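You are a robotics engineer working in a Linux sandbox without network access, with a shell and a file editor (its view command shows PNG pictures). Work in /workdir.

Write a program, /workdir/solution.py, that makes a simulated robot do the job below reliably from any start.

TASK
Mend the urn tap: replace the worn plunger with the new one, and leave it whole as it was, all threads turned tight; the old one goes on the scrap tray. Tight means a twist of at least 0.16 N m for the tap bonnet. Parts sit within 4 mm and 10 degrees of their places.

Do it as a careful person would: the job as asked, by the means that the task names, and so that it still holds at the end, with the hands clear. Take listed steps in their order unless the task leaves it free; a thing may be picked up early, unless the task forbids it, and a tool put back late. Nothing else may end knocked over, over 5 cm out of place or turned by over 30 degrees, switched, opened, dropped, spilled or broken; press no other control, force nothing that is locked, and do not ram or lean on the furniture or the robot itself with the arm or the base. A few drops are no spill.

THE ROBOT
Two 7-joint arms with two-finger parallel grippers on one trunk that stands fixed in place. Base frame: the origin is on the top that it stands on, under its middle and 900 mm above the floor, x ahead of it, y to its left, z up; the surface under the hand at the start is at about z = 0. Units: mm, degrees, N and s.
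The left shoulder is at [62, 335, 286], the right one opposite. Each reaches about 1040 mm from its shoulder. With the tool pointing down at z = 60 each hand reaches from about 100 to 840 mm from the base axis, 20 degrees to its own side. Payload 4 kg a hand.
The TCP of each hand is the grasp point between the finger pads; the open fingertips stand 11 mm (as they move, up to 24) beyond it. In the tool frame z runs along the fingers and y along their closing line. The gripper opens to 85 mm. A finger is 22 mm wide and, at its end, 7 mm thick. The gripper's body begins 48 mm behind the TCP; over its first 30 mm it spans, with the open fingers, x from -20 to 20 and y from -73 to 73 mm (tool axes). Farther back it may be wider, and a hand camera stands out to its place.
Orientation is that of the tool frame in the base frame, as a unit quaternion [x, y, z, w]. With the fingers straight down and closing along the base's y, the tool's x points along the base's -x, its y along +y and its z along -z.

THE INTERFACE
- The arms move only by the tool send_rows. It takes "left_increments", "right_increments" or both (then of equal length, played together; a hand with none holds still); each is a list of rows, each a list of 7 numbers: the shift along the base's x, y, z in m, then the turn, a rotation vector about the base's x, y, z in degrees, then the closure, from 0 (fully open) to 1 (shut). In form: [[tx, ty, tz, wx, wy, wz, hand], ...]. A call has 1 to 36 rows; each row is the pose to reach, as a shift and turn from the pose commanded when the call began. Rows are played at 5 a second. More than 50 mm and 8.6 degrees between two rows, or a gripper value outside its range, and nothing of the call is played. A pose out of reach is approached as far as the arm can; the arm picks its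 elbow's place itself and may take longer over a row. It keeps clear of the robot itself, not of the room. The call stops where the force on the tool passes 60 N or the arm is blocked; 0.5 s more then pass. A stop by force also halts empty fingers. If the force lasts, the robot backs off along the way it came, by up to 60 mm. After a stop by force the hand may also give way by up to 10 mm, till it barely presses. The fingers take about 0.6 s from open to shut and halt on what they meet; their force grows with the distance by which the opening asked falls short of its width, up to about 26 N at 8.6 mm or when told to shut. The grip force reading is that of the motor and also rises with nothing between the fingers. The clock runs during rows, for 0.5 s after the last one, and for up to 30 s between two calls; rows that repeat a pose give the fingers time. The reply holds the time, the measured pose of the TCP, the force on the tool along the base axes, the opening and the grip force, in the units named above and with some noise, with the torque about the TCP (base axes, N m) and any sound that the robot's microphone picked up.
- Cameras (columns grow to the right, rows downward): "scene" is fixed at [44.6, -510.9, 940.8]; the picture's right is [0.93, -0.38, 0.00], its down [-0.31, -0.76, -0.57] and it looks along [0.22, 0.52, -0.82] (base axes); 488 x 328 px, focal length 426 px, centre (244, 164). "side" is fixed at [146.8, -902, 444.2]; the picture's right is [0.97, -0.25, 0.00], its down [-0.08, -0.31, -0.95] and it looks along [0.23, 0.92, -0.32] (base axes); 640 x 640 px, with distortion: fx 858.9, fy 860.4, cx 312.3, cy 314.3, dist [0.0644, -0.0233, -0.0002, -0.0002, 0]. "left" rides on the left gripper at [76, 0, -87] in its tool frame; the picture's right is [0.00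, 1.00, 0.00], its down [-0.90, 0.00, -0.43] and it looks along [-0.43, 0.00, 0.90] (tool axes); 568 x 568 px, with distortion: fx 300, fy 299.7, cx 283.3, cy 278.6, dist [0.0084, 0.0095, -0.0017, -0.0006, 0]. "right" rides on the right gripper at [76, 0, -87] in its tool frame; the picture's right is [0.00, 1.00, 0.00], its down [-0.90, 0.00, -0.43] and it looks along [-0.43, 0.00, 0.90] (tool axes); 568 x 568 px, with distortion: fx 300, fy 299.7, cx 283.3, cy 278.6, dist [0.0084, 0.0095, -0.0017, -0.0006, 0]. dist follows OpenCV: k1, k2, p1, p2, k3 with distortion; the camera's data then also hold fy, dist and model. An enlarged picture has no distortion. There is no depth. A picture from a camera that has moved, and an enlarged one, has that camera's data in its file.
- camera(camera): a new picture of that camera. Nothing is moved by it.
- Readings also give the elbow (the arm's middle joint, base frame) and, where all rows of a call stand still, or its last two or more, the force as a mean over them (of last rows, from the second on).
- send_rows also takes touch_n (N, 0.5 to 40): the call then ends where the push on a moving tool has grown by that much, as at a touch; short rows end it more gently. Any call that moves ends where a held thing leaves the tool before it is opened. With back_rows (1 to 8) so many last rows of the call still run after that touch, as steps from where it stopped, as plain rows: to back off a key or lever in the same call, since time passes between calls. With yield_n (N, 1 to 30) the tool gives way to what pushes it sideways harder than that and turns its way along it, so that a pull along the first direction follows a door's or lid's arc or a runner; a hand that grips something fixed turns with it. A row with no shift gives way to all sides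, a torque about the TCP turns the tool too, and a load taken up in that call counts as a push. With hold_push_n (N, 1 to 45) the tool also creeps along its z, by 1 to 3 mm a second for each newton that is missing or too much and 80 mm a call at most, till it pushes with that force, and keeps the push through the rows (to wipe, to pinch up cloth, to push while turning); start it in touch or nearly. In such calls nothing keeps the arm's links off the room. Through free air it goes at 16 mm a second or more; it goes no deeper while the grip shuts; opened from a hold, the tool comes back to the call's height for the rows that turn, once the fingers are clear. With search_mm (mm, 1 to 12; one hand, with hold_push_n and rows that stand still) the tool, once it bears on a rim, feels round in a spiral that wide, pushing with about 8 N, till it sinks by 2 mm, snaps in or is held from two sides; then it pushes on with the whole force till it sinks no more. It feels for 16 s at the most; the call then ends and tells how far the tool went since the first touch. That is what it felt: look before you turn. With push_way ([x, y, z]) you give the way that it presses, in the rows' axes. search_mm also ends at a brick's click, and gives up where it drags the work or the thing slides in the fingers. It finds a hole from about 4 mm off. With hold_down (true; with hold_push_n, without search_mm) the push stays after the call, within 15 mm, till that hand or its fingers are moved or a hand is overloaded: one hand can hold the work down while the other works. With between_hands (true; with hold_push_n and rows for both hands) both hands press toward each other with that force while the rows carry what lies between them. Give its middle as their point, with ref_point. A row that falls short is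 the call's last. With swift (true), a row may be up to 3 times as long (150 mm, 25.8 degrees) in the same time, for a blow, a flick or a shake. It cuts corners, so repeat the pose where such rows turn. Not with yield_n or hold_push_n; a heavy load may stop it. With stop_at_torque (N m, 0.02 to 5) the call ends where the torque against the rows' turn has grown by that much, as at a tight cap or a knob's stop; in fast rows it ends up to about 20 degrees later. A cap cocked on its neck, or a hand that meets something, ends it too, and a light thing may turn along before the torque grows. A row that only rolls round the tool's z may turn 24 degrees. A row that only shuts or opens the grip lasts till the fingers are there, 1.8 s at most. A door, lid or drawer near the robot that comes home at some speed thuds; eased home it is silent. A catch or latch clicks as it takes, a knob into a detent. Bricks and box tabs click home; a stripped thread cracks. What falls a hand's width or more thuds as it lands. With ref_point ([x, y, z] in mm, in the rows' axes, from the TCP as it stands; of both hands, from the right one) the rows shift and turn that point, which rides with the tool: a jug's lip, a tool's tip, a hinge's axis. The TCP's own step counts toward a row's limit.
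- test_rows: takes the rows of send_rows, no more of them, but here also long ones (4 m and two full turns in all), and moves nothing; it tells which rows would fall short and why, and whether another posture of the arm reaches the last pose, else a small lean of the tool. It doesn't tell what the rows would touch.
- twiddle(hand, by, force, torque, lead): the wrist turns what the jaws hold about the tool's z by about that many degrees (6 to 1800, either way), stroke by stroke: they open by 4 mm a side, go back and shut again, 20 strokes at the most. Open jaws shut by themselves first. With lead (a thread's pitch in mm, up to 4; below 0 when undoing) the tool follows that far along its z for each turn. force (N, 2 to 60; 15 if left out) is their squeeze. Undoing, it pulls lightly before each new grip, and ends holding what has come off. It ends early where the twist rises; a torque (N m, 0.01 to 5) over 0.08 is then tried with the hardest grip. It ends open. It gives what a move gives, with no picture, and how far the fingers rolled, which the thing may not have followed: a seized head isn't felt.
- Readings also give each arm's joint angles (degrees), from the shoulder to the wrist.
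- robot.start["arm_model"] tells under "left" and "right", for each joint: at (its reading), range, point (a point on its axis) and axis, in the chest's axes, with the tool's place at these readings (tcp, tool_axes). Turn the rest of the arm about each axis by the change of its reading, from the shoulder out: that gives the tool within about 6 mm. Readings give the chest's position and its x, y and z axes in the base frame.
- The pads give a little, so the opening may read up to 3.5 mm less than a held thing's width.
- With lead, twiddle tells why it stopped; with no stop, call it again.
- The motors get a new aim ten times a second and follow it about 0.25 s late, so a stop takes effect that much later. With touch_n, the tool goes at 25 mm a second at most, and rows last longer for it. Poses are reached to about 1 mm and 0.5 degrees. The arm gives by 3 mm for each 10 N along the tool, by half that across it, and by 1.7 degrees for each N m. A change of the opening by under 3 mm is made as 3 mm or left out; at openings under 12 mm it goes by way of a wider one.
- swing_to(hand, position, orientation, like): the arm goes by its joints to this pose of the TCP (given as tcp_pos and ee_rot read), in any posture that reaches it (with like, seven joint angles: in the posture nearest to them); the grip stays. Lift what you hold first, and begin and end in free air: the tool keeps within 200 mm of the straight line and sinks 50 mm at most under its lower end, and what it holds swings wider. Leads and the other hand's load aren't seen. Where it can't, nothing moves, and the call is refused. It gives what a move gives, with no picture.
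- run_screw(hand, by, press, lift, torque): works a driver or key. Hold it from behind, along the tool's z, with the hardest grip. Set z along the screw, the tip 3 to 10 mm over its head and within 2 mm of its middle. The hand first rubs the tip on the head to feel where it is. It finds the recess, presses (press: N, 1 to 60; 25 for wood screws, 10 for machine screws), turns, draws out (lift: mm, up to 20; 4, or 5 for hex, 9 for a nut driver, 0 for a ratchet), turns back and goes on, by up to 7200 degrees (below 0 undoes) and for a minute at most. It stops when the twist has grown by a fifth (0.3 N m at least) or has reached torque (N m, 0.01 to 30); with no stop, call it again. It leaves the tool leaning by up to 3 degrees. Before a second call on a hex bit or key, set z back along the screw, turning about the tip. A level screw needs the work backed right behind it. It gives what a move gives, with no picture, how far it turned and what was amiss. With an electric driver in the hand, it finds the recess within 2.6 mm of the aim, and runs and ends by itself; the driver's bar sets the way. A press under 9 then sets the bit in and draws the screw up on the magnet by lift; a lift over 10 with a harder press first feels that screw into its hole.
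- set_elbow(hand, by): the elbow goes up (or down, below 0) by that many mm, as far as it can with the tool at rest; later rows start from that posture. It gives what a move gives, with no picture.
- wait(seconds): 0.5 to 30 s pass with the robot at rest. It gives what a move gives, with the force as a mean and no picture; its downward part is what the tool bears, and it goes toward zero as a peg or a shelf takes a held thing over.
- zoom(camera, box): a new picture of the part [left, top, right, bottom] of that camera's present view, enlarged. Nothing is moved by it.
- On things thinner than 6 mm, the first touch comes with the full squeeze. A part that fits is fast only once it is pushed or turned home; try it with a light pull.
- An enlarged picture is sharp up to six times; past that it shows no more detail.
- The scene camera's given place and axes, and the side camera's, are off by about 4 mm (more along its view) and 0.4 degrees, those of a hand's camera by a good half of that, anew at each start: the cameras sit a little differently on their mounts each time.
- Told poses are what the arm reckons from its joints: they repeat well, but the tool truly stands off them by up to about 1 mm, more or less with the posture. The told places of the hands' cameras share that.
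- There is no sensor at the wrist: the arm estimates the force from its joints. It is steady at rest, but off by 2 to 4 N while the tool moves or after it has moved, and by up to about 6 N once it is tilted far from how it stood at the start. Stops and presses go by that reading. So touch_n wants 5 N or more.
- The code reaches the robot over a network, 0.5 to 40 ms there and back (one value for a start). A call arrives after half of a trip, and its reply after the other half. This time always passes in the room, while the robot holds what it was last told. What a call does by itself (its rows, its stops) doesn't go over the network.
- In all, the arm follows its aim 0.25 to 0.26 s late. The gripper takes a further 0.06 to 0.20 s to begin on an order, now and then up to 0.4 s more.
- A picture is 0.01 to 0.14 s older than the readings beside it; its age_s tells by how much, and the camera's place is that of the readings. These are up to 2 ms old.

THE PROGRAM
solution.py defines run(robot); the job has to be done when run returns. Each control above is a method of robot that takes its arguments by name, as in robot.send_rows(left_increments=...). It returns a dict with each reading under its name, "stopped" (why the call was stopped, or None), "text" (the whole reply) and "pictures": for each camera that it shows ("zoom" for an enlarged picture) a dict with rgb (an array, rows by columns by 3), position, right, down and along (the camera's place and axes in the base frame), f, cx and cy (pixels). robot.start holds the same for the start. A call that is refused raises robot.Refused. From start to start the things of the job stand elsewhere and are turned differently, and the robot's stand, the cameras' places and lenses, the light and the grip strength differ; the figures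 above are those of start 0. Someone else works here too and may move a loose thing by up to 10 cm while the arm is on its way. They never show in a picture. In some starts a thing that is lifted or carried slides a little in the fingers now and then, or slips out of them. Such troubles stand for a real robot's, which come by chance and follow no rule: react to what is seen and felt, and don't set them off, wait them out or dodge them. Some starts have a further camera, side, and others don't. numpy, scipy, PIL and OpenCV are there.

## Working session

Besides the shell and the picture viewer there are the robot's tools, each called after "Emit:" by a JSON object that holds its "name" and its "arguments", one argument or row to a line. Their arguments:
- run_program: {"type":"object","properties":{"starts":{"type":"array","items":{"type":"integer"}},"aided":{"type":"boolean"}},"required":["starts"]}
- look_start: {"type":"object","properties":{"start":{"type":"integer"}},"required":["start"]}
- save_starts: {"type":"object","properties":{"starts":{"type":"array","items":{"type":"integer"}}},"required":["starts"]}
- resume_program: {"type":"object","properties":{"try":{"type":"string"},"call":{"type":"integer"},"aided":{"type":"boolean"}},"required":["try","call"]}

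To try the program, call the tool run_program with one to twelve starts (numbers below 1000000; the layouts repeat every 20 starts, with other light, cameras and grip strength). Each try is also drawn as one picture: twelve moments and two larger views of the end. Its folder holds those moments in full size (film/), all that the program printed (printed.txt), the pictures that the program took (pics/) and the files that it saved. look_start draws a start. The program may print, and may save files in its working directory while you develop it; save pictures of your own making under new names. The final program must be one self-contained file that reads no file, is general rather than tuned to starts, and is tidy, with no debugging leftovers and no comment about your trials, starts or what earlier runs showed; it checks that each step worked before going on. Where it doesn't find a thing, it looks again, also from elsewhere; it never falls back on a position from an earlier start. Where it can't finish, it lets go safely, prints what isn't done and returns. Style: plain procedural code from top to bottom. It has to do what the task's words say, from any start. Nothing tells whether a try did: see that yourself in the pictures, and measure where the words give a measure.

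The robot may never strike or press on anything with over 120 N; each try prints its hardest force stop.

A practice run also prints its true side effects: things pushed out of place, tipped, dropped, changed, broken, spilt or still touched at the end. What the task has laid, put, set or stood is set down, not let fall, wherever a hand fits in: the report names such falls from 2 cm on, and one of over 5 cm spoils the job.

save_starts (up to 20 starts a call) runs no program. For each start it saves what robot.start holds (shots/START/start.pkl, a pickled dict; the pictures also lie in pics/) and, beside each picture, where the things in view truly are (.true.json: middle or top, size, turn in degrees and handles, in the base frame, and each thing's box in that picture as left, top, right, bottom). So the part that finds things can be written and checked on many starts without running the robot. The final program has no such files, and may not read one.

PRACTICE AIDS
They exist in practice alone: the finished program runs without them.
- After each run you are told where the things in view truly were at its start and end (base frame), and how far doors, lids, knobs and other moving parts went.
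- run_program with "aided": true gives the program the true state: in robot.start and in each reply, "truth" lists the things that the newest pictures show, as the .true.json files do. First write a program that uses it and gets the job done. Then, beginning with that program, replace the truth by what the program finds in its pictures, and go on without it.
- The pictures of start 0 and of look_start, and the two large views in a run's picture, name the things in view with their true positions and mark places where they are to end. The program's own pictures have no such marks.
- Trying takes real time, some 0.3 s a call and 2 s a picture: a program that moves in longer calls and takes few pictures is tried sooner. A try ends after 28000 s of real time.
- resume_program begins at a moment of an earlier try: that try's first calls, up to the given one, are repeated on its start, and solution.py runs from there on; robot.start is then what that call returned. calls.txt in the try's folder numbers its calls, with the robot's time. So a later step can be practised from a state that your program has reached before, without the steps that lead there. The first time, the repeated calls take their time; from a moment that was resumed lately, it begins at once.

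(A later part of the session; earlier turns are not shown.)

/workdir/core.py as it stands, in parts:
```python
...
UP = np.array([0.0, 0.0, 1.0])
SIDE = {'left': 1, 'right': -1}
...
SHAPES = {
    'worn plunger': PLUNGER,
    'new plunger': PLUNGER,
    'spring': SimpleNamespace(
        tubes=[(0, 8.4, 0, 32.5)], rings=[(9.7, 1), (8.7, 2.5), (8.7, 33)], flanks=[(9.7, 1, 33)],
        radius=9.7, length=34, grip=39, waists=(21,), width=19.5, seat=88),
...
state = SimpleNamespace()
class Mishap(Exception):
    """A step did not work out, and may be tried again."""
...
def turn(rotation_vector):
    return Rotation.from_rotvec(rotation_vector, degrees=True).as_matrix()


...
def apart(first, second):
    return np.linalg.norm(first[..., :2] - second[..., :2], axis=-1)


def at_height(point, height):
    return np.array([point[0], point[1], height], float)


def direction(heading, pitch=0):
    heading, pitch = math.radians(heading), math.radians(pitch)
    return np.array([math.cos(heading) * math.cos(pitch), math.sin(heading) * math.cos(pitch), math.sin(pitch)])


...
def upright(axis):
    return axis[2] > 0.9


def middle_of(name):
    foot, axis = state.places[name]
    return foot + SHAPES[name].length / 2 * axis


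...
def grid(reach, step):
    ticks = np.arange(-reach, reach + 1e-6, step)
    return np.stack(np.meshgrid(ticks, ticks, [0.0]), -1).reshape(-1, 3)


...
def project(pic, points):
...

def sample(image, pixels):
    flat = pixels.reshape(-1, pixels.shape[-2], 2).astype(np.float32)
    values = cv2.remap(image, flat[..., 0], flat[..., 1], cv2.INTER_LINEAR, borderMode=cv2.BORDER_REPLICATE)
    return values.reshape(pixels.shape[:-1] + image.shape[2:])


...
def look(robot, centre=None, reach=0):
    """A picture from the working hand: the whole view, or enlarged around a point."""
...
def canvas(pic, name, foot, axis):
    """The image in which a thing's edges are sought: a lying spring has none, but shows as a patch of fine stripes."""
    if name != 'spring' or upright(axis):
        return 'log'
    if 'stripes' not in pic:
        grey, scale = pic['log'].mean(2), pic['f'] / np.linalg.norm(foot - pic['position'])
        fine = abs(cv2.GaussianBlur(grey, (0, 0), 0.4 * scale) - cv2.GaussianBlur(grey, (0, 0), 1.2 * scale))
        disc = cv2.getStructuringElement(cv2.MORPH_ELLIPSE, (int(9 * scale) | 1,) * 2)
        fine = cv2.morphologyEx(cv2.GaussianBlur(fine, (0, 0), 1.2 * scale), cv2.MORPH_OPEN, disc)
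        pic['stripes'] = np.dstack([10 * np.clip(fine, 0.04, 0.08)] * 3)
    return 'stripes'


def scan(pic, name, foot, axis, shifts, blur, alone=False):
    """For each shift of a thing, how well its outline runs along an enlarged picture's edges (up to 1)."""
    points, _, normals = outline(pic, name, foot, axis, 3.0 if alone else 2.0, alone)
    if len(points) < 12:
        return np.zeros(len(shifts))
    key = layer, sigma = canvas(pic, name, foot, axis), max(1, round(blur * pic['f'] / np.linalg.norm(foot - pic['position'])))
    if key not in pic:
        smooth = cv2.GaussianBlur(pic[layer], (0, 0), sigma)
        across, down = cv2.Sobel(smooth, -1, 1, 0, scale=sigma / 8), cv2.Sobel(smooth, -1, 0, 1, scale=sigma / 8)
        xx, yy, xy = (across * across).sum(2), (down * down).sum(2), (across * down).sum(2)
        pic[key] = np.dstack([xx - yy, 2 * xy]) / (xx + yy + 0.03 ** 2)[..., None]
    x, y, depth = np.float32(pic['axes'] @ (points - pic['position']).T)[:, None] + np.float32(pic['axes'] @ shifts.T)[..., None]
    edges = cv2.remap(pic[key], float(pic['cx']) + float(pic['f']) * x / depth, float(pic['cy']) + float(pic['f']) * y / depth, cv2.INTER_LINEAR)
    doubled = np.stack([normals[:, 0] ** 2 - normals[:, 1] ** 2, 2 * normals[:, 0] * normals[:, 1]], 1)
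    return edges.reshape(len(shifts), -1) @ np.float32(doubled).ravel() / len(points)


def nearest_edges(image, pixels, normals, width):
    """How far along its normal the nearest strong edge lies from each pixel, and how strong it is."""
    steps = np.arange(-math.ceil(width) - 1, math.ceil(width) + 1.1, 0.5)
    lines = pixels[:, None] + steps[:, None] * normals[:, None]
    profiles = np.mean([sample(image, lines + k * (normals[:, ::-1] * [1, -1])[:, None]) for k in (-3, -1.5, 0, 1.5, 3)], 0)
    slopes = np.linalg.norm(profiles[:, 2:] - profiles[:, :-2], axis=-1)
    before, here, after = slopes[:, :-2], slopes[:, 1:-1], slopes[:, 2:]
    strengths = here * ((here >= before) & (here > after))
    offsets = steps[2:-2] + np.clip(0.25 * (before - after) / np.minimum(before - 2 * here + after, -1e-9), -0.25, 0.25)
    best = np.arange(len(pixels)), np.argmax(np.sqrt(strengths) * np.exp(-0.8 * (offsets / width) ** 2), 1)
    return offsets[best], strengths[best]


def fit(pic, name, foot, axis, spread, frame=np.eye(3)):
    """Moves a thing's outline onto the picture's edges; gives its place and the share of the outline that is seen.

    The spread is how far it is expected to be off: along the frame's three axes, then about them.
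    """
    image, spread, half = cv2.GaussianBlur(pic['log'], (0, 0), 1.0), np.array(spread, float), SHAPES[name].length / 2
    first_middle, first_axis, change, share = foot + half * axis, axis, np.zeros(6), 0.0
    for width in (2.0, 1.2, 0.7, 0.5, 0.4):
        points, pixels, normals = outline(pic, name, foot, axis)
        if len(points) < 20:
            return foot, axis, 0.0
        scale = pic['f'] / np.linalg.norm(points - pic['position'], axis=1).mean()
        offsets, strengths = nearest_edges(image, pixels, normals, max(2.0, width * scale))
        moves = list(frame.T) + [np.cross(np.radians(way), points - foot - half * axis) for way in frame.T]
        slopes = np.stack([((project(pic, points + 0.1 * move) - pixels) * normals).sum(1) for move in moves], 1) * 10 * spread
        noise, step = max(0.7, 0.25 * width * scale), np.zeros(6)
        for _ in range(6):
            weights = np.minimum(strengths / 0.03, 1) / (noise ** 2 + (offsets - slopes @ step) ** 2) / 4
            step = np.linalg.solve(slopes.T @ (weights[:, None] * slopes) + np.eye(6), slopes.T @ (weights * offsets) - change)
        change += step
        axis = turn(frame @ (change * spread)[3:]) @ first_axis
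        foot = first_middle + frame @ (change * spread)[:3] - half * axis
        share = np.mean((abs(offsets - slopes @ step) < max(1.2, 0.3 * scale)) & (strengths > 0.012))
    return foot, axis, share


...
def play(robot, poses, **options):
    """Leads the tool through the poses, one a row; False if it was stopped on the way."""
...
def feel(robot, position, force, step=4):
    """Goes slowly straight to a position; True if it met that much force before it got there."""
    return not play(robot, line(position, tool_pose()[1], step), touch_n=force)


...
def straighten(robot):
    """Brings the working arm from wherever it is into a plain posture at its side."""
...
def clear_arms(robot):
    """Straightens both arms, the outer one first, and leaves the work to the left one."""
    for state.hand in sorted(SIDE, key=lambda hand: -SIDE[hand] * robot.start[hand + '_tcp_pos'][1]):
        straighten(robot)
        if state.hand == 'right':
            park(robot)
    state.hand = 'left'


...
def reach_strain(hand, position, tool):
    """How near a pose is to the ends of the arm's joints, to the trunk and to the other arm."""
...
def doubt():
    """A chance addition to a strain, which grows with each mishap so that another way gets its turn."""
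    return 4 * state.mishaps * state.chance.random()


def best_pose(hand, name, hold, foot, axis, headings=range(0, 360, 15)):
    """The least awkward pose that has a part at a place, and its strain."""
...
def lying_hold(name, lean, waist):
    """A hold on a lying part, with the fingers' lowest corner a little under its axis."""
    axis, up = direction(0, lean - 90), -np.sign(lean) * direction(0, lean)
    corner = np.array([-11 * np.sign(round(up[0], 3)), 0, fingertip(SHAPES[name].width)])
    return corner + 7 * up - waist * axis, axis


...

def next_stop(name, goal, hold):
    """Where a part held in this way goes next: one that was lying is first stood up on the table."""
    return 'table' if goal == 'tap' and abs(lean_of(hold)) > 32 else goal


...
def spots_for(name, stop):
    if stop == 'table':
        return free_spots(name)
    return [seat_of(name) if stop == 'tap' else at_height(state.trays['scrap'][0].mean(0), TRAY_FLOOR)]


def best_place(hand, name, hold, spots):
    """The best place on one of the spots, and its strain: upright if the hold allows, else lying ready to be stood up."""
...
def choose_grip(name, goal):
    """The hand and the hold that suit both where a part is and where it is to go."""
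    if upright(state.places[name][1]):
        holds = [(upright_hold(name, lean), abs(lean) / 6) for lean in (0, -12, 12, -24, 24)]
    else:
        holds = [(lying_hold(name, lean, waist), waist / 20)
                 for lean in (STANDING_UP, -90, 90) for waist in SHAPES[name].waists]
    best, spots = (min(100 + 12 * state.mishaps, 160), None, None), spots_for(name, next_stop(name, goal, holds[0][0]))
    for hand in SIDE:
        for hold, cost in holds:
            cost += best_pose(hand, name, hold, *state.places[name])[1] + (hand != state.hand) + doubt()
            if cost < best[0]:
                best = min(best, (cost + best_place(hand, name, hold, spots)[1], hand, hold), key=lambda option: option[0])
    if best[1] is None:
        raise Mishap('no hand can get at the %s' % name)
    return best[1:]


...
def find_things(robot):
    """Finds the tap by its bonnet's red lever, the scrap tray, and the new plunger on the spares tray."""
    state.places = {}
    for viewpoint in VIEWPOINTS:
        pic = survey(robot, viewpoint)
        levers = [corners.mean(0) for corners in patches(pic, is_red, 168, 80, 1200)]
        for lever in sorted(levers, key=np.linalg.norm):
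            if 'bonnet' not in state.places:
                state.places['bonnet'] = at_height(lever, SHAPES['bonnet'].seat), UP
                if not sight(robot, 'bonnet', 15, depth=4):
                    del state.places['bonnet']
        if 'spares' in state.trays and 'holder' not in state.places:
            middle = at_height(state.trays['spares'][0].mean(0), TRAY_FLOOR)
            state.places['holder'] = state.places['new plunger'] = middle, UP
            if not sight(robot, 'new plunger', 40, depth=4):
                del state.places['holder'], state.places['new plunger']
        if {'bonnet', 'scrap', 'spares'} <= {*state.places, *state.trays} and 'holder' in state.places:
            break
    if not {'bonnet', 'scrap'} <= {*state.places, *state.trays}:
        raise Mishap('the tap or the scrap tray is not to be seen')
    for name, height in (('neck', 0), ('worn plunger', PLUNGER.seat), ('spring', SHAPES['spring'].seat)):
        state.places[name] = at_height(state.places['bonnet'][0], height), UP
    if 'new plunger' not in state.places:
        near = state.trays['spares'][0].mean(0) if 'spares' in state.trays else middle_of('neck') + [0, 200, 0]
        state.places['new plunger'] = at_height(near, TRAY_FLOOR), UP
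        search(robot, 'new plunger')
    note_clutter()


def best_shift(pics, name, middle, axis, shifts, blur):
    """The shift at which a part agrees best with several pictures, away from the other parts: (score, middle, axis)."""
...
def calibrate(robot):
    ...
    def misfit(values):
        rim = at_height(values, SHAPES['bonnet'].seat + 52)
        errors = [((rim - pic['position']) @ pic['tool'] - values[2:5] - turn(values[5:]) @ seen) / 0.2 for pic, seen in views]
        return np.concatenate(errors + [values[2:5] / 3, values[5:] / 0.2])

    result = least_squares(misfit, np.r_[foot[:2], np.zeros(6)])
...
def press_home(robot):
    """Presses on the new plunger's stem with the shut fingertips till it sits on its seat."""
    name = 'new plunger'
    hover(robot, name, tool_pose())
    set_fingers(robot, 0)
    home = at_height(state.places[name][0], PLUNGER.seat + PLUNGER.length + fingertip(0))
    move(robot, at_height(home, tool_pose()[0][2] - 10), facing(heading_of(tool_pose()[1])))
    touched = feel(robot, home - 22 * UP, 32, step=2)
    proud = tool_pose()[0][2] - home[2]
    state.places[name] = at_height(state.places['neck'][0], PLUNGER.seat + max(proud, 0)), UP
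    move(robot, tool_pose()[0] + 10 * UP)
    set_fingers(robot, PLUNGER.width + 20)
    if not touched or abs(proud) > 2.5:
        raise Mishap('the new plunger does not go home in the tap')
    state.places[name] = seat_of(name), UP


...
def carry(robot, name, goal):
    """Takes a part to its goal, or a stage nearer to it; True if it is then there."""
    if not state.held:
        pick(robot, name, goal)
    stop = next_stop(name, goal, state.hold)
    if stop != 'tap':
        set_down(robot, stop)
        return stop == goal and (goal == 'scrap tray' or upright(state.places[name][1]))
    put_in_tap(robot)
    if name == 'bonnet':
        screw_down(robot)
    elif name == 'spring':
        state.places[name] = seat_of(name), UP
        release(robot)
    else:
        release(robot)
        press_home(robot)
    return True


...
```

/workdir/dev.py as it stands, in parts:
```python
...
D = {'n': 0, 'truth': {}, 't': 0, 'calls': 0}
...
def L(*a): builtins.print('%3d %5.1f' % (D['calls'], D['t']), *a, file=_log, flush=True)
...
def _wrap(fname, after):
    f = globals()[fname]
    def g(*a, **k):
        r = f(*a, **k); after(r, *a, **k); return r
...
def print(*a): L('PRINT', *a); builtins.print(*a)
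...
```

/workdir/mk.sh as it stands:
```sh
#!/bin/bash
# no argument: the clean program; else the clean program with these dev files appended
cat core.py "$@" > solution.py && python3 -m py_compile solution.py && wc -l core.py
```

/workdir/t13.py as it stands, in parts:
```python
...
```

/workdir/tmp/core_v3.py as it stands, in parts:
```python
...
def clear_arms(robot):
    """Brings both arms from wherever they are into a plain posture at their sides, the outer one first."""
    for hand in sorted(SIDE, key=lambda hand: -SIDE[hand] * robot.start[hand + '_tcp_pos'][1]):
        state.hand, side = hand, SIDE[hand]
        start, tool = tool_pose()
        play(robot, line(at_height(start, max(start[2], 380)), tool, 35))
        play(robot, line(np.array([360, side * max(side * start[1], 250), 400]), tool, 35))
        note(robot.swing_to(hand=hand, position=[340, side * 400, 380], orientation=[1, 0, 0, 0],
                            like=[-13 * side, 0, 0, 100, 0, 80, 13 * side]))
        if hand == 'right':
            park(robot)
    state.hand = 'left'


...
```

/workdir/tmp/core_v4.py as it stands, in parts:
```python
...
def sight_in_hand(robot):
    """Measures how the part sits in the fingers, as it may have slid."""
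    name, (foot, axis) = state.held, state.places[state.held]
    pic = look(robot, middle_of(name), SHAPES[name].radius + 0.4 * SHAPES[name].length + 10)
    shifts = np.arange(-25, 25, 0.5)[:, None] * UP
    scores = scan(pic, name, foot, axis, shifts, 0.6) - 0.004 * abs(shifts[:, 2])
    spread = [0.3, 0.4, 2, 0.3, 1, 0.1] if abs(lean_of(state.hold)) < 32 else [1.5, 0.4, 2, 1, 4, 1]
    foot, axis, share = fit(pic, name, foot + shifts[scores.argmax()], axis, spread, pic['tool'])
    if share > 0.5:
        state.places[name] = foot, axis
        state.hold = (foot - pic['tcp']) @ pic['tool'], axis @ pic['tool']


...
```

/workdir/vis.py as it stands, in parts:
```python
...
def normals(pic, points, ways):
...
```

View /workdir/tmp/m.png

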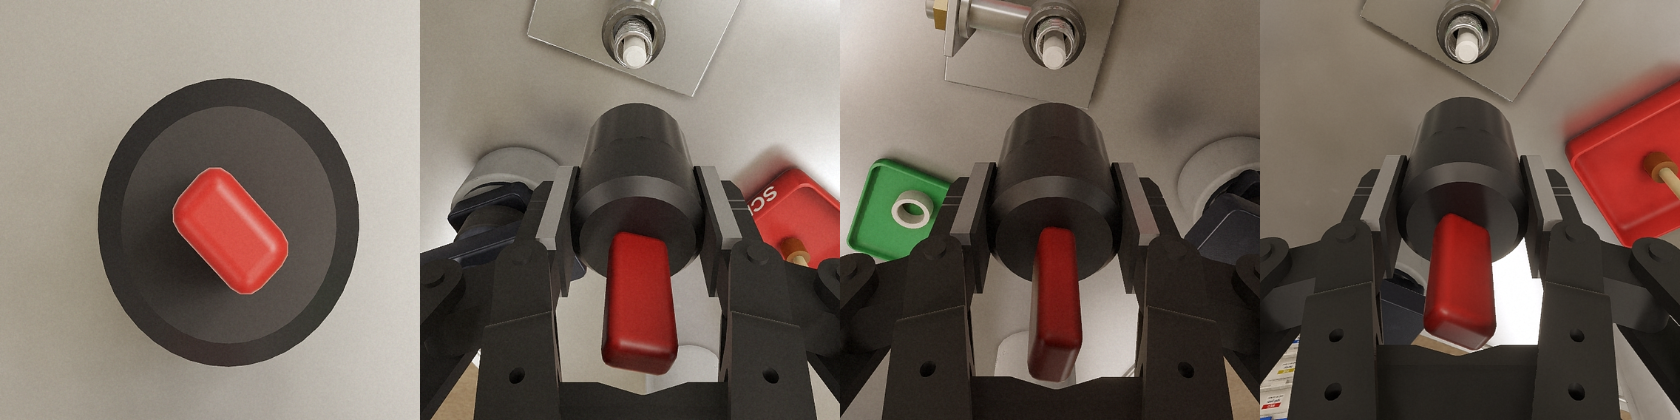

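```bash
cd /workdir && cp core.py tmp/core_v5b.py && awk 'length > 120 {print FILENAME":"FNR": "length}' core.py | wc -l; awk 'length > 120 {print FNR": "$0}' core.py; python3 - <<'E'
import re,ast
s=open('/workdir/core.py').read()
t=ast.parse(s)
names=[n.name for n in t.body if isinstance(n,(ast.FunctionDef,ast.ClassDef))]+[x.id for n in t.body if isinstance(n,ast.Assign) for x in n.targets if isinstance(x,ast.Name)]
print([n for n in names if len(re.findall(r'\b'+n+r'\b',s))<2])
E
python3 -m pyflakes core.py 2>&1 | head
```

```text
18
175:         half = int(np.clip(reach * view['f'] / max((centre - view['position']) @ view['axes'][2], 1), 48, size.min() / 2))
269:     key = layer, sigma = canvas(pic, name, foot, axis), max(1, round(blur * pic['f'] / np.linalg.norm(foot - pic['position'])))
275:     x, y, depth = np.float32(pic['axes'] @ (points - pic['position']).T)[:, None] + np.float32(pic['axes'] @ shifts.T)[..., None]
276:     edges = cv2.remap(pic[key], float(pic['cx']) + float(pic['f']) * x / depth, float(pic['cy']) + float(pic['f']) * y / depth, cv2.INTER_LINEAR)
285:     profiles = np.mean([sample(image, lines + k * (normals[:, ::-1] * [1, -1])[:, None]) for k in (-3, -1.5, 0, 1.5, 3)], 0)
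308:         slopes = np.stack([((project(pic, points + 0.1 * move) - pixels) * normals).sum(1) for move in moves], 1) * 10 * spread
312:             step = np.linalg.solve(slopes.T @ (weights[:, None] * slopes) + np.eye(6), slopes.T @ (weights * offsets) - change)
536:     return (max(reach_strain(hand, at_height(position, height), tool) for height in (position[2], max(position[2], 215)))
603:     """The best place on one of the spots, and its strain: upright if the hold allows, else lying ready to be stood up."""
631:                 best = min(best, (cost + best_place(hand, name, hold, spots)[1], hand, hold), key=lambda option: option[0])
673:     pic = look(robot, foot + (min(heights) + max(heights)) / 2 * axis, shape.radius + reach + (0.5 - 0.3 * axis[2]) * shape.length)
686:     """Measures how the part sits in the fingers, as it may have slid; the spring, whose coils all look alike, is left to touch."""
770:             found.append(best_shift(pics, name, at_height(centre, shape.radius + rise), direction(heading, pitch), grid(130, 2.5), 1.3))
782:     """Improves a guess in ever smaller steps, with several pictures also in height and slope; gives a score and the place."""
788:         score, middle, axis = max((best_shift(pics, name, middle, way, shifts, blur) for way in ([UP] if upright(axis) else axes)),
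850:         errors = [((rim - pic['position']) @ pic['tool'] - values[2:5] - turn(values[5:]) @ seen) / 0.2 for pic, seen in views]
862:     """Measures from straight above how the bonnet's lever heads; of its two ends, the one nearer to the last heading counts."""
911:     if not play(robot, [(centre + turn(angle * UP) @ (position - centre) + angle / 360 * pitch * UP, turn(angle * UP) @ tool)
['run']
python3.13: No module named pyflakes
```

```bash
cd /workdir && cat > tmp/ed1.py <<'E'
s=open('core.py').read()
def R(a,b):
    global s
    assert s.count(a)==1,(s.count(a),a)
    s=s.replace(a,b)
R("""        half = int(np.clip(reach * view['f'] / max((centre - view['position']) @ view['axes'][2], 1), 48, size.min() / 2))
""","""        depth = max((centre - view['position']) @ view['axes'][2], 1)
        half = int(np.clip(reach * view['f'] / depth, 48, size.min() / 2))
""")
R("""def sample(image, pixels):""","""def pixels_per_mm(pic, point):
    return pic['f'] / np.linalg.norm(point - pic['position'])


def sample(image, pixels):""")
R("""pic['log'].mean(2), pic['f'] / np.linalg.norm(foot - pic['position'])""","""pic['log'].mean(2), pixels_per_mm(pic, foot)""")
R("""    key = layer, sigma = canvas(pic, name, foot, axis), max(1, round(blur * pic['f'] / np.linalg.norm(foot - pic['position'])))
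    if key not in pic:
        smooth = cv2.GaussianBlur(pic[layer], (0, 0), sigma)
        across, down = cv2.Sobel(smooth, -1, 1, 0, scale=sigma / 8), cv2.Sobel(smooth, -1, 0, 1, scale=sigma / 8)
        xx, yy, xy = (across * across).sum(2), (down * down).sum(2), (across * down).sum(2)
        pic[key] = np.dstack([xx - yy, 2 * xy]) / (xx + yy + 0.03 ** 2)[..., None]
    x, y, depth = np.float32(pic['axes'] @ (points - pic['position']).T)[:, None] + np.float32(pic['axes'] @ shifts.T)[..., None]
    edges = cv2.remap(pic[key], float(pic['cx']) + float(pic['f']) * x / depth, float(pic['cy']) + float(pic['f']) * y / depth, cv2.INTER_LINEAR)
""","""    field = edge_field(pic, canvas(pic, name, foot, axis), max(1, round(blur * pixels_per_mm(pic, foot))))
    points_seen, shifts_seen = np.float32(pic['axes'] @ (points - pic['position']).T), np.float32(pic['axes'] @ shifts.T)
    x, y, depth = points_seen[:, None] + shifts_seen[..., None]
    f, cx, cy = np.float32([pic['f'], pic['cx'], pic['cy']])
    edges = cv2.remap(field, cx + f * x / depth, cy + f * y / depth, cv2.INTER_LINEAR)
""")
R("""def scan(pic, name, foot, axis, shifts, blur, alone=False):""","""def edge_field(pic, layer, sigma):
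    \"\"\"The edges' normals in an image of a picture, with doubled angles, so that dark to light equals light to dark.\"\"\"
    if (layer, sigma) not in pic:
        smooth = cv2.GaussianBlur(pic[layer], (0, 0), sigma)
        across, down = cv2.Sobel(smooth, -1, 1, 0, scale=sigma / 8), cv2.Sobel(smooth, -1, 0, 1, scale=sigma / 8)
        xx, yy, xy = (across * across).sum(2), (down * down).sum(2), (across * down).sum(2)
        pic[layer, sigma] = np.dstack([xx - yy, 2 * xy]) / (xx + yy + 0.03 ** 2)[..., None]
    return pic[layer, sigma]


def scan(pic, name, foot, axis, shifts, blur, alone=False):""")
R("""    lines = pixels[:, None] + steps[:, None] * normals[:, None]
    profiles = np.mean([sample(image, lines + k * (normals[:, ::-1] * [1, -1])[:, None]) for k in (-3, -1.5, 0, 1.5, 3)], 0)
""","""    lines, tangents = pixels[:, None] + steps[:, None] * normals[:, None], normals[:, None, ::-1] * [1, -1]
    profiles = np.mean([sample(image, lines + along * tangents) for along in (-3, -1.5, 0, 1.5, 3)], 0)
""")
R("""        moves = list(frame.T) + [np.cross(np.radians(way), points - foot - half * axis) for way in frame.T]
        slopes = np.stack([((project(pic, points + 0.1 * move) - pixels) * normals).sum(1) for move in moves], 1) * 10 * spread
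        noise, step = max(0.7, 0.25 * width * scale), np.zeros(6)
        for _ in range(6):
            weights = np.minimum(strengths / 0.03, 1) / (noise ** 2 + (offsets - slopes @ step) ** 2) / 4
            step = np.linalg.solve(slopes.T @ (weights[:, None] * slopes) + np.eye(6), slopes.T @ (weights * offsets) - change)
""","""        motions = list(frame.T) + [np.cross(np.radians(way), points - foot - half * axis) for way in frame.T]
        drifts = [((project(pic, points + 0.1 * motion) - pixels) * normals).sum(1) / 0.1 for motion in motions]
        slopes, noise, step = np.stack(drifts, 1) * spread, max(0.7, 0.25 * width * scale), np.zeros(6)
        for _ in range(6):
            weighted = slopes.T * np.minimum(strengths / 0.03, 1) / (noise ** 2 + (offsets - slopes @ step) ** 2) / 4
            step = np.linalg.solve(weighted @ slopes + np.eye(6), weighted @ offsets - change)
""")
R("""    return (max(reach_strain(hand, at_height(position, height), tool) for height in (position[2], max(position[2], 215)))
            + max(0, 15 - room) / 2 + 100 * (room < -4) + 30 * hand_over_clutter + 200 * arm_over_clutter)
""","""    reach = max(reach_strain(hand, point, tool) for point in (position, at_height(position, max(position[2], 215))))
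    return reach + max(0, 15 - room) / 2 + 100 * (room < -4) + 30 * hand_over_clutter + 200 * arm_over_clutter
""")
R('''    """The best place on one of the spots, and its strain: upright if the hold allows, else lying ready to be stood up."""''',
  '''    """The best place on one of the spots, and its strain: upright if the hold allows, else ready to be stood up."""''')
R("""    best, spots = (min(100 + 12 * state.mishaps, 160), None, None), spots_for(name, next_stop(name, goal, holds[0][0]))
    for hand in SIDE:
        for hold, cost in holds:
            cost += best_pose(hand, name, hold, *state.places[name])[1] + (hand != state.hand) + doubt()
            if cost < best[0]:
                best = min(best, (cost + best_place(hand, name, hold, spots)[1], hand, hold), key=lambda option: option[0])
    if best[1] is None:
        raise Mishap('no hand can get at the %s' % name)
    return best[1:]
""","""    spots = spots_for(name, next_stop(goal, holds[0][0]))
    best, least = None, min(100 + 12 * state.mishaps, 160)
    for hand in SIDE:
        for hold, cost in holds:
            cost += best_pose(hand, name, hold, *state.places[name])[1] + (hand != state.hand) + doubt()
            if cost < least:
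                cost += best_place(hand, name, hold, spots)[1]
            if cost < least:
                best, least = (hand, hold), cost
    if best is None:
        raise Mishap('no hand can get at the %s' % name)
    return best
""")
R("def next_stop(name, goal, hold):","def next_stop(goal, hold):")
R("next_stop(name, goal, state.hold)","next_stop(goal, state.hold)")
R("""    pic = look(robot, foot + (min(heights) + max(heights)) / 2 * axis, shape.radius + reach + (0.5 - 0.3 * axis[2]) * shape.length)
""","""    extent = shape.radius + reach + (0.5 - 0.3 * axis[2]) * shape.length
    pic = look(robot, foot + (min(heights) + max(heights)) / 2 * axis, extent)
""")
R('''    """Measures how the part sits in the fingers, as it may have slid; the spring, whose coils all look alike, is left to touch."""''',
  '''    """Measures how the part sits in the fingers, as it may have slid.

    The spring, whose coils all look alike, is left to touch.
    """''')
R("""            found.append(best_shift(pics, name, at_height(centre, shape.radius + rise), direction(heading, pitch), grid(130, 2.5), 1.3))
""","""            middle = at_height(centre, shape.radius + rise)
            found.append(best_shift(pics, name, middle, direction(heading, pitch), grid(130, 2.5), 1.3))
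""")
R('''    """Improves a guess in ever smaller steps, with several pictures also in height and slope; gives a score and the place."""''',
  '''    """Improves a guess in ever smaller steps, with several pictures also in height and slope: (score, foot, axis)."""''')
R("""        score, middle, axis = max((best_shift(pics, name, middle, way, shifts, blur) for way in ([UP] if upright(axis) else axes)),
                                  key=lambda guess: guess[0])
""","""        found = [best_shift(pics, name, middle, way, shifts, blur) for way in ([UP] if upright(axis) else axes)]
        score, middle, axis = max(found, key=lambda guess: guess[0])
""")
R("""        rim = at_height(values, SHAPES['bonnet'].seat + 52)
        errors = [((rim - pic['position']) @ pic['tool'] - values[2:5] - turn(values[5:]) @ seen) / 0.2 for pic, seen in views]
        return np.concatenate(errors + [values[2:5] / 3, values[5:] / 0.2])
""","""        rim, shift, tilt = at_height(values, SHAPES['bonnet'].seat + 52), values[2:5], values[5:]
        errors = [((rim - pic['position']) @ pic['tool'] - shift - turn(tilt) @ seen) / 0.2 for pic, seen in views]
        return np.concatenate(errors + [shift / 3, tilt / 0.2])
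""")
R('''    """Measures from straight above how the bonnet's lever heads; of its two ends, the one nearer to the last heading counts."""''',
  '''    """Measures from straight above how the bonnet's lever heads; its end nearer to the last heading counts."""''')
R("""    if not play(robot, [(centre + turn(angle * UP) @ (position - centre) + angle / 360 * pitch * UP, turn(angle * UP) @ tool)
                        for angle in angles]):
""","""    poses = [(centre + turn(angle * UP) @ (position - centre) + angle / 360 * pitch * UP, turn(angle * UP) @ tool)
             for angle in angles]
    if not play(robot, poses):
""")
R("""    for state.hand in sorted(SIDE, key=lambda hand: -SIDE[hand] * robot.start[hand + '_tcp_pos'][1]):
        straighten(robot)
        if state.hand == 'right':
""","""    for hand in sorted(SIDE, key=lambda hand: -SIDE[hand] * robot.start[hand + '_tcp_pos'][1]):
        state.hand = hand
        straighten(robot)
        if hand == 'right':
""")
R("feel(robot, home - 22 * UP, 32, step=2)","feel(robot, home - 32 * UP, 32, step=2)")
R('''    """A hold on a lying part, with the fingers' lowest corner a little under its axis."""''','''    """A hold on a lying part, with the fingers' lowest corner under its axis."""''')
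R("return corner + 7 * up - waist * axis, axis","return corner + max(7, SHAPES[name].radius - 7) * up - waist * axis, axis")
R("""middle_of('neck') + [0, 200, 0]""","""middle_of('neck')""")
open('core.py','w').write(s)
E
python3 tmp/ed1.py && awk 'length > 120 {print FNR": "$0}' core.py; cat t18.py | head -40; cat ds.py
```

```text
285:     points_seen, shifts_seen = np.float32(pic['axes'] @ (points - pic['position']).T), np.float32(pic['axes'] @ shifts.T)
from t13 import *
for k,(run,name,pics,last,end) in enumerate(cases()):
    if k%2!=int(sys.argv[1]): continue
    t0=time.time(); c,yaw,tilt=end[NAMES.get(name,name)]; c=np.array(c); shape=SHAPES[name]
    state.places={o:(np.array(end[NAMES.get(o,o)][0])-UP*SHAPES[o].length/2,UP) for o in ('bonnet','spring','worn plunger','new plunger') if o!=name}
    state.places['neck']=np.array([900.,0,0]),UP
    centre=at_height(last,0)
    R=sorted([refine(pics,name,*g) for g in guesses(pics,name,centre)],key=lambda r:-r[0])
    mid=lambda r:r[1]+r[2]*shape.length/2
    ok=lambda r: np.linalg.norm(mid(r)-c)<6 and abs(math.degrees(math.acos(r[2][2]))-tilt)<12
    f=lambda r:'%.2f %s h%d t%d'%(r[0],(mid(r)-c).round(),azimuth(r[2]),math.degrees(math.acos(r[2][2])))
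    print(run[-3:],name,tilt,'OK ' if ok(R[0]) else 'BAD',[f(r) for r in R if ok(r)][:1],[f(r) for r in R if not ok(r)][:1],[f(r) for r in R if apart(mid(r),c)>40][:1],'%.0fs'%(time.time()-t0),flush=True)
import json,glob,cv2,pickle,numpy as np
import core
from core import *
np.set_printoptions(suppress=True,linewidth=200,precision=2)
CAL=pickle.load(open('tmp/cal.pkl','rb'))
def load(f,cal=True):
    d=json.load(open(f.rsplit('.',1)[0]+'.json'))
    p={k:(np.array(v,float) if k in('position','right','down','along','dist','tcp') else v) for k,v in d.items()}
    p['rgb']=cv2.imread(f.rsplit('.',1)[0]+'.png')[:,:,::-1].copy(); p['file']=f
    v=CAL.get(f.rsplit('/',1)[0]) if cal and d['hand']=='left' else None
    state.mounts={d['hand']:(v[2:5],v[5:8]) if v is not None else tuple(np.array(d.get('mount',np.zeros((2,3)))))}
    return prepare(p,d['hand'],d['gap'])
NAMES={'bonnet':'tap bonnet','spring':'tap spring'}
def true(p,name):
    for t in p['truth'] or []:
        if t['name']==NAMES.get(name,name): return t
def tfoot(p,name):
    t=true(p,name); return np.array(t['centre'])-[0,0,SHAPES[name].length/2]
def draw(p,items,scale=1):
    im=cv2.resize(p['rgb'][:,:,::-1],None,fx=scale,fy=scale,interpolation=cv2.INTER_CUBIC)
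    for pts,col in items:
        for u,v in project(p,pts): cv2.circle(im,(int(((u+.5)*scale-.5)*16),int(((v+.5)*scale-.5)*16)),12,col,-1,cv2.LINE_AA,4)
    return im
def sheet(ims,cols,name='tmp/m.png',size=None):
    if size: ims=[cv2.resize(i,(size,size),interpolation=cv2.INTER_AREA) for i in ims]
    ims=list(ims)
    while len(ims)%cols: ims.append(np.zeros_like(ims[0]))
    cv2.imwrite(name,np.vstack([np.hstack(ims[i:i+cols]) for i in range(0,len(ims),cols)]))
RUNS=sorted(glob.glob('runs/012_*')+glob.glob('runs/013_*'))
```

```bash
cd /workdir && python3 - <<'E'
s=open('core.py').read()
a="""    points_seen, shifts_seen = np.float32(pic['axes'] @ (points - pic['position']).T), np.float32(pic['axes'] @ shifts.T)
    x, y, depth = points_seen[:, None] + shifts_seen[..., None]
"""
b="""    unshifted = np.float32(pic['axes'] @ (points - pic['position']).T)
    x, y, depth = unshifted[:, None] + np.float32(pic['axes'] @ shifts.T)[..., None]
"""
assert a in s
open('core.py','w').write(s.replace(a,b))
E
cat > dev_move.py <<'E'

# practice only: makes the program's belief of where a thing is wrong by 60-100 mm, as if someone had moved it
M = {'case': None, 'done': False}
CASES = {234: 'spares', 235: 'scrap', 236: 'tap0', 237: 'bonnet', 238: 'tap3', 239: 'spares'}
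def _shift(names, trays):
    rng = M['rng']
    for _ in range(500):
        v = rng.uniform(60, 100) * direction(rng.uniform(0, 360))
        mid = (state.places[names[0]][0] if names else state.trays[trays[0]][0].mean(0)) + v
        others = [middle_of(n) for n in state.places if n not in names and n != state.held and apart(middle_of(n), mid - v) > 30] + [c.mean(0) for t, (c, _) in state.trays.items() if t not in trays]
        if min(apart(mid, o) for o in others) > 110 and 130 < mid[0] < 380: break
    for n in names: state.places[n] = state.places[n][0] + v, state.places[n][1]
    for t in trays: state.trays[t] = state.trays[t][0] + v, state.trays[t][1]
    M['done'] = True; L('SLIP moved', names, trays, v)
def INJECT(spy, name, kw):
    if M['case'] is None:
        M['rng'] = np.random.default_rng(int(spy.start['pictures']['scene']['rgb'].sum() % 100003))
        M['case'] = True
def _case():
    y = round(D['truth']['urn tap body']['yaw'])
    return {-43: 'spares', -81: 'scrap', -122: 'tap0', -106: 'bonnet', -80: 'tap3', -119: 'spares', -120: 'spares'}.get(y) or M['rng'].choice(['spares', 'scrap', 'tap0', 'bonnet', 'tap3'])
def _after_ready(*a):
    M['case'] = _case()
    if M['case'] == 'tap0': _shift(['neck', 'bonnet', 'spring', 'worn plunger'], [])
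def _after_bring(r, robot, name, goal):
    if M['done']: return
    if M['case'] == 'spares' and name == 'worn plunger': _shift(['new plunger', 'holder'], ['spares'])
    if M['case'] == 'bonnet' and (name, goal) == ('spring', 'tap'): _shift(['bonnet'], [])
def _after_pick(r, robot, name, goal):
    if M['done']: return
    if M['case'] == 'scrap' and name == 'worn plunger': _shift([], ['scrap'])
    if M['case'] == 'tap3' and name == 'new plunger': _shift(['neck'], [])
_wrap('get_ready', _after_ready); _wrap('bring', _after_bring); _wrap('pick', _after_pick)
E
./mk.sh dev.py dev_move.py; timeout 200 python3 t18.py 0 | head -4
```

```text
1194 core.pyTraceback (most recent call last):
  File "/workdir/t18.py", line 8, in <module>
    R=sorted([refine(pics,name,*g) for g in guesses(pics,name,centre)],key=lambda r:-r[0])
                                            ~~~~~~~^^^^^^^^^^^^^^^^^^
  File "/workdir/core.py", line 791, in guesses
    found.append(best_shift(pics, name, middle, direction(heading, pitch), grid(130, 2.5), 1.3))
                 ~~~~~~~~~~^^^^^^^^^^^^^^^^^^^^^^^^^^^^^^^^^^^^^^^^^^^^^^^^^^^^^^^^^^^^^^^^^^^^
  File "/workdir/core.py", line 780, in best_shift
    if not in_tap(other) and other != state.held:
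                                      ^^^^^^^^^^
AttributeError: 'types.SimpleNamespace' object has no attribute 'held'
```

Emit:
{"name": "run_program", "arguments": {
  "starts": [234,235,236,237,238,239],
  "aided": true
}}

```text
start 234: the program ran to its end; ended at 478 s after 300 calls; force stops 0; side effects: none; picture: runs/029_start234/film.png
truly, at the start (base frame, mm): urn tap body middle [177.0, 130.0, 50.0], turned -43.0 degrees; new plunger middle [219.0, 321.0, 40.0], turned -80.0 degrees; tap bonnet middle [166.0, 119.0, 135.0], turned -43.0 degrees; scrap tray middle [230.0, -158.0, 15.0], turned -152.0 degrees; urn tap leaflet middle [499.0, 281.0, 133.0], turned -96.0 degrees; chopping board middle [550.0, -220.0, 7.0], turned 90.0 degrees; spares tray middle [215.0, 341.0, 9.0], turned -80.0 degrees
truly, at the end (base frame, mm): urn tap body middle [177.0, 130.0, 50.0], turned -43.0 degrees; new plunger middle [166.0, 119.0, 102.0], turned -140.0 degrees; tap spring middle [167.0, 121.0, 105.0], turned 45.0 degrees; tap bonnet middle [166.0, 119.0, 135.0], turned -42.0 degrees; worn plunger middle [229.0, -157.0, 40.0], turned -59.0 degrees; scrap tray middle [230.0, -158.0, 15.0], turned -152.0 degrees; tea towel middle [449.0, -580.0, 3.0], its own corners [[561.0, -670.0, 1.0], [562.0, -664.0, 3.0], [554.0, -665.0, 5.0], [551.0, -668.0, 6.0]], 26% lying open
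Trying again: the new plunger is not where it was

start 235: the program ran to its end; ended at 453 s after 287 calls; force stops 0; side effects: none; picture: runs/029_start235/film.png
truly, at the start (base frame, mm): urn tap body middle [300.0, -80.0, 50.0], turned -81.0 degrees; new plunger middle [235.0, 134.0, 40.0], turned -98.0 degrees; tap bonnet middle [285.0, -82.0, 135.0], turned -81.0 degrees; scrap tray middle [292.0, -319.0, 15.0], turned -38.0 degrees; urn tap leaflet middle [568.0, 78.0, 133.0], turned -83.0 degrees; chopping board middle [600.0, -370.0, 7.0], turned 90.0 degrees; spares tray middle [238.0, 153.0, 9.0], turned -98.0 degrees
truly, at the end (base frame, mm): urn tap body middle [300.0, -80.0, 50.0], turned -80.0 degrees; new plunger middle [285.0, -82.0, 102.0], turned -128.0 degrees; tap bonnet middle [286.0, -82.0, 135.0], turned -80.0 degrees; worn plunger middle [293.0, -321.0, 40.0], turned -111.0 degrees; scrap tray middle [292.0, -319.0, 15.0], turned -38.0 degrees
Trying again: the worn plunger found no footing

start 236: the program ran to its end; ended at 777 s after 445 calls; force stops 0; side effects: none; picture: runs/029_start236/film.png
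truly, at the start (base frame, mm): urn tap body middle [222.0, 27.0, 50.0], turned -122.0 degrees; new plunger middle [324.0, 179.0, 40.0], turned -93.0 degrees; tap bonnet middle [209.0, 35.0, 135.0], turned -122.0 degrees; scrap tray middle [367.0, -218.0, 15.0], turned 62.0 degrees; urn tap leaflet middle [531.0, 199.0, 133.0], turned -87.0 degrees; spares tray middle [325.0, 199.0, 9.0], turned -93.0 degrees; chopping board middle [650.0, -320.0, 7.0], turned 90.0 degrees
truly, at the end (base frame, mm): urn tap body middle [222.0, 27.0, 50.0], turned -122.0 degrees; new plunger middle [209.0, 35.0, 102.0], turned -79.0 degrees; tap spring middle [209.0, 36.0, 105.0], turned -122.0 degrees; tap bonnet middle [209.0, 35.0, 135.0], turned -123.0 degrees; worn plunger middle [367.0, -220.0, 40.0], turned 179.0 degrees; scrap tray middle [367.0, -218.0, 15.0], turned 62.0 degrees
truly, parts that move: label drawer slides from 0 (shut) to 240 (open) mm: 0 at the start, 0 to 0 on the way, 0 at the end
Trying again: the bonnet is not where it was
Trying again: the bonnet is no longer in the fingers
Trying again: the bonnet is no longer in the fingers
Trying again: the bonnet has not stayed in its place

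start 237: the program ran to its end; ended at 462 s after 290 calls; force stops 0; side effects: none; picture: runs/029_start237/film.png
truly, at the start (base frame, mm): urn tap body middle [220.0, 13.0, 50.0], turned -106.0 degrees; new plunger middle [305.0, 214.0, 40.0], turned -115.0 degrees; tap bonnet middle [206.0, 17.0, 135.0], turned -106.0 degrees; scrap tray middle [294.0, -209.0, 15.0], turned -131.0 degrees; spares tray middle [313.0, 233.0, 9.0], turned -115.0 degrees; urn tap leaflet middle [611.0, 238.0, 133.0], turned -85.0 degrees; chopping board middle [650.0, -320.0, 7.0], turned 90.0 degrees
truly, at the end (base frame, mm): urn tap body middle [220.0, 13.0, 50.0], turned -106.0 degrees; new plunger middle [205.0, 17.0, 102.0], turned -99.0 degrees; tap bonnet middle [206.0, 17.0, 135.0], turned -104.0 degrees; worn plunger middle [296.0, -213.0, 40.0], turned -150.0 degrees; scrap tray middle [294.0, -209.0, 15.0], turned -131.0 degrees
Trying again: the bonnet is not where it was

start 238: the program ran to its end; ended at 458 s after 289 calls; force stops 0; side effects: none; picture: runs/029_start238/film.png
truly, at the start (base frame, mm): urn tap body middle [248.0, 30.0, 50.0], turned -80.0 degrees; new plunger middle [237.0, 190.0, 40.0], turned -82.0 degrees; tap bonnet middle [234.0, 28.0, 135.0], turned -80.0 degrees; scrap tray middle [140.0, -166.0, 15.0], turned -118.0 degrees; urn tap leaflet middle [514.0, 141.0, 133.0], turned -105.0 degrees; spares tray middle [234.0, 210.0, 9.0], turned -82.0 degrees
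truly, at the end (base frame, mm): urn tap body middle [248.0, 30.0, 50.0], turned -80.0 degrees; new plunger middle [234.0, 28.0, 102.0], turned -97.0 degrees; tap spring middle [235.0, 28.0, 105.0], turned -83.0 degrees; tap bonnet middle [234.0, 28.0, 135.0], turned -83.0 degrees; worn plunger middle [139.0, -165.0, 40.0], turned -95.0 degrees; scrap tray middle [140.0, -166.0, 15.0], turned -118.0 degrees; tea towel middle [449.0, -680.0, 3.0], its own corners [[561.0, -771.0, 1.0], [562.0, -764.0, 3.0], [553.0, -766.0, 5.0], [551.0, -769.0, 6.0]], 26% lying open
truly, parts that move: scoop drawer slides from 0 (shut) to 240 (open) mm: 0 at the start, 0 to 0 on the way, 0 at the end

start 239: the program ran to its end; ended at 479 s after 295 calls; force stops 0; side effects: none; picture: runs/029_start239/film.png
truly, at the start (base frame, mm): urn tap body middle [183.0, 3.0, 50.0], turned -119.0 degrees; new plunger middle [322.0, 159.0, 40.0], turned -97.0 degrees; tap bonnet middle [170.0, 11.0, 135.0], turned -119.0 degrees; scrap tray middle [333.0, -275.0, 15.0], turned -106.0 degrees; urn tap leaflet middle [661.0, 112.0, 133.0], turned -93.0 degrees; spares tray middle [324.0, 179.0, 9.0], turned -97.0 degrees
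truly, at the end (base frame, mm): urn tap body middle [183.0, 3.0, 50.0], turned -119.0 degrees; new plunger middle [170.0, 10.0, 102.0], turned -128.0 degrees; tap bonnet middle [170.0, 11.0, 135.0], turned -119.0 degrees; worn plunger middle [333.0, -274.0, 40.0], turned -179.0 degrees; scrap tray middle [333.0, -275.0, 15.0], turned -106.0 degrees
Trying again: the new plunger is not where it was
```

```bash
cd /workdir; grep -A12 "SLIP" runs/029_start235/log.txt | cut -c1-190; echo; awk '/SLIP/{f=1} /BROUGHT bonnet table/{print; f=0} f' runs/029_start236/log.txt | grep -v survey | cut -c1-190
```

```text
134 223.4 SLIP moved [] ['scrap'] [-33.58 -55.33   0.  ]
139 229.2   fit p021 worn plunger [ 261.72 -373.77   59.29] axis [ 0.17 -0.23] share 0.93 scan 0.75 true-est [ 0.2 -0.2  0.7] tilt 0 yaw -141.0
139 229.2   hold [13.89 -0.13 67.21] -11.8
143 232.6    stop send_rows [264.7, -375.8, 98.9] F [-0.6, 0.1, 2.0] g 10.1 stopped in row 4 (right hand): the force on the tool changed by as much as was asked; the commanded pose now lies 
143 232.6   feel 7 True tcp [ 263.81 -375.08   98.64] miss [ 1.04 -0.28 34.01] F [-0.6  0.1  2. ] [ 263.94 -375.24   30.01]
143 232.6 !! MISHAP the worn plunger found no footing
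143 232.6 PRINT Trying again: the worn plunger found no footing
150 243.7 survey {'scrap': array([ 291., -320.,   15.]), 'spares': array([239., 154.,   9.])}
153 248.5 survey {'scrap': array([ 291., -320.,   15.]), 'spares': array([239., 155.,   9.])}
156 252.4 survey {'scrap': array([ 292., -320.,   15.]), 'spares': array([239., 155.,   9.])}
160 257.6   fit p026 worn plunger [ 291.3  -320.     59.87] axis [0.11 0.11] share 0.89 scan 0.83 true-est [0.6 0.  0.1] tilt 0 yaw -111.0
160 257.6   hold [13.81 -0.05 67.02] -11.7
164 262.5    stop send_rows [293.3, -321.2, 72.6] F [-1.9, 0.9, 2.4] g 10.1 stopped in row 11 (right hand): the force on the tool changed by as much as was asked; the commanded pose now lies

 49  89.3 SLIP moved ['neck', 'bonnet', 'spring', 'worn plunger'] [] [-34.66 -76.25   0.  ]
 52  91.6 !! MISHAP the bonnet is not where it was
 52  91.6 PRINT Trying again: the bonnet is not where it was
 66 113.3 FOUND bonnet [208.27  35.7   90.  ] [0. 0. 1.] true-est [ 0.7 -0.7  0. ] tilt 0 yaw -122.0
 78 137.8 lever 58.0 true-est [ 0.7 -0.7  0. ] tilt 0 yaw -122.0
 82 141.7   fit p022 bonnet [209.09  35.33  90.  ] axis [-0.06 -0.11] share 0.95 scan 0.86 true-est [-0.1 -0.3  0. ] tilt 0 yaw -122.0
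 84 146.1   feel 9 False tcp [209.37  35.55 139.92] miss [ 0.29  0.23 -0.08] F [1.2 2.4 1.8] 
118 209.5   feel 9 False tcp [209.07  34.65 157.32] miss [ 0.  -0.8  1. ] F [ 2.1  0.4 -1.6] [209.33  35.15 107.69]
119 211.8    stop send_rows [208.1, 34.4, 201.7] F [-0.3, 1.0, -0.6] g 26.4 stopped in row 8 (left hand): the held thing left the tool; the commanded pose is now the measured one  
119 211.8 !! MISHAP the bonnet is no longer in the fingers
119 211.8 PRINT Trying again: the bonnet is no longer in the fingers
133 236.5 FOUND bonnet [208.3   35.47  99.  ] [0. 0. 1.] true-est [ 0.7 -0.5 -1. ] tilt 0 yaw -11.0
145 262.0 lever 1248.3 true-est [ 0.7 -0.5 -1. ] tilt 0 yaw -11.0
149 265.9   fit p030 bonnet [208.93  35.24  98.25] axis [-0.11 -0.11] share 0.92 scan 0.80 true-est [ 0.1 -0.2 -0.3] tilt 0 yaw -11.0
151 270.6   feel 9 False tcp [208.86  35.23 148.71] miss [-0.06 -0.01 -0.29] F [0.4 0.6 0.7] 
155 277.6   feel 9 False tcp [209.66  34.53 159.21] miss [ 0.7 -0.7 -0.5] F [ 1.   1.3 -0.5] [209.54  34.51 109.1 ]
156 279.7 picked bonnet left hold [ 0.09  0.   50.11] gap 41.9 gripN 24.8 F [ 1.2  1.6 -3.7] j [109.  14.  56. 117. -15.  56. -98.]
158 284.0    stop send_rows [296.5, -28.6, 213.0] F [0.9, 1.3, 1.1] g 32.0 stopped in row 15 (left hand): the held thing left the tool; the commanded pose is now the measured one  
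158 284.0 !! MISHAP the bonnet is no longer in the fingers
158 284.0 PRINT Trying again: the bonnet is no longer in the fingers
208 395.5 FOUND bonnet [297.96  80.41  20.81] [0.71 0.71 0.01] true-est [ 1.2 -0.2 -0.2] tilt 90 yaw 134.0
217 417.9 choose bonnet right hold [-38.     0.     7.45] 90
225 437.1   feel 9 False tcp [325.58 107.56  28.72] miss [-0.08 -0.31  0.13] F [ 0.1  0.4 -0.3] 
228 440.7 picked bonnet right hold [-38.2    0.     8.07] gap 41.9 gripN 27.2 F [ 0.   0.5 -1.5] j [ 39.  49. -33.  91.  33.  50. -42.]
233 449.2   fit p050 bonnet [334.33   4.43  77.24] axis [ 10.37 -56.38] share 0.88 scan 0.66 true-est [ 0.9 -0.1  0.8] tilt 90 yaw 11.0
233 449.2   hold [-38.09   0.52   7.65] 89.9
235 452.9    stop send_rows [341.3, -33.0, 28.6] F [-0.5, -0.1, 1.4] g 41.2 stopped in row 11 (right hand): the force on the tool changed by as much as was asked; the commanded pose now lies
235 452.9   feel 7 True tcp [340.61 -32.21  28.23] miss [-0.38  0.97  6.96] F [-0.5 -0.1  1.4] [333.79   5.27  20.59]
239 456.4 !! MISHAP the bonnet has not stayed in its place
239 456.4 PRINT Trying again: the bonnet has not stayed in its place
253 481.7 FOUND bonnet [319.07   3.88  22.57] [ 0.16 -0.99 -0.03] true-est [ 0.9 -1.5 -0.2] tilt 90 yaw 10.0
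262 498.3 choose bonnet right hold [24.69  0.   41.81] -40
268 513.1   feel 9 False tcp [325.66 -44.08  28.78] miss [ 0.07  0.06 -0.29] F [-1.8 -0.5 -1.8] 
271 517.0 picked bonnet right hold [25.49 -0.   42.11] gap 41.2 gripN 27.0 F [-1.  -1.9 -2.4] j [-30.  69. -55. 132. -45.   1. 142.]
277 529.0   fit p059 bonnet [ 232.7  -139.31   55.29] axis [ 1.09 -1.6 ] share 0.87 scan 0.58 true-est [ 0.3 -0.6  0.7] tilt 2 yaw -162.0
277 529.0   hold [24.85  0.28 42.61] -38.3
279 532.6    stop send_rows [237.3, -146.7, 49.0] F [-2.4, -0.6, -0.6] g 40.9 stopped in row 11 (right hand): the force on the tool changed by as much as was asked; the commanded pose now li
279 532.6   feel 7 True tcp [ 236.77 -145.7    48.57] miss [-0.83  0.22  7.73] F [-2.4 -0.6 -0.6] [ 233.02 -139.98   -0.29]
283 536.2   fit p060 bonnet [ 233.3  -140.02   -0.18] axis [-0.06  0.11] share 0.91 scan 0.78 true-est [0.7 0.  0.2] tilt 0 yaw -163.0
283 536.2 BROUGHT bonnet table
```

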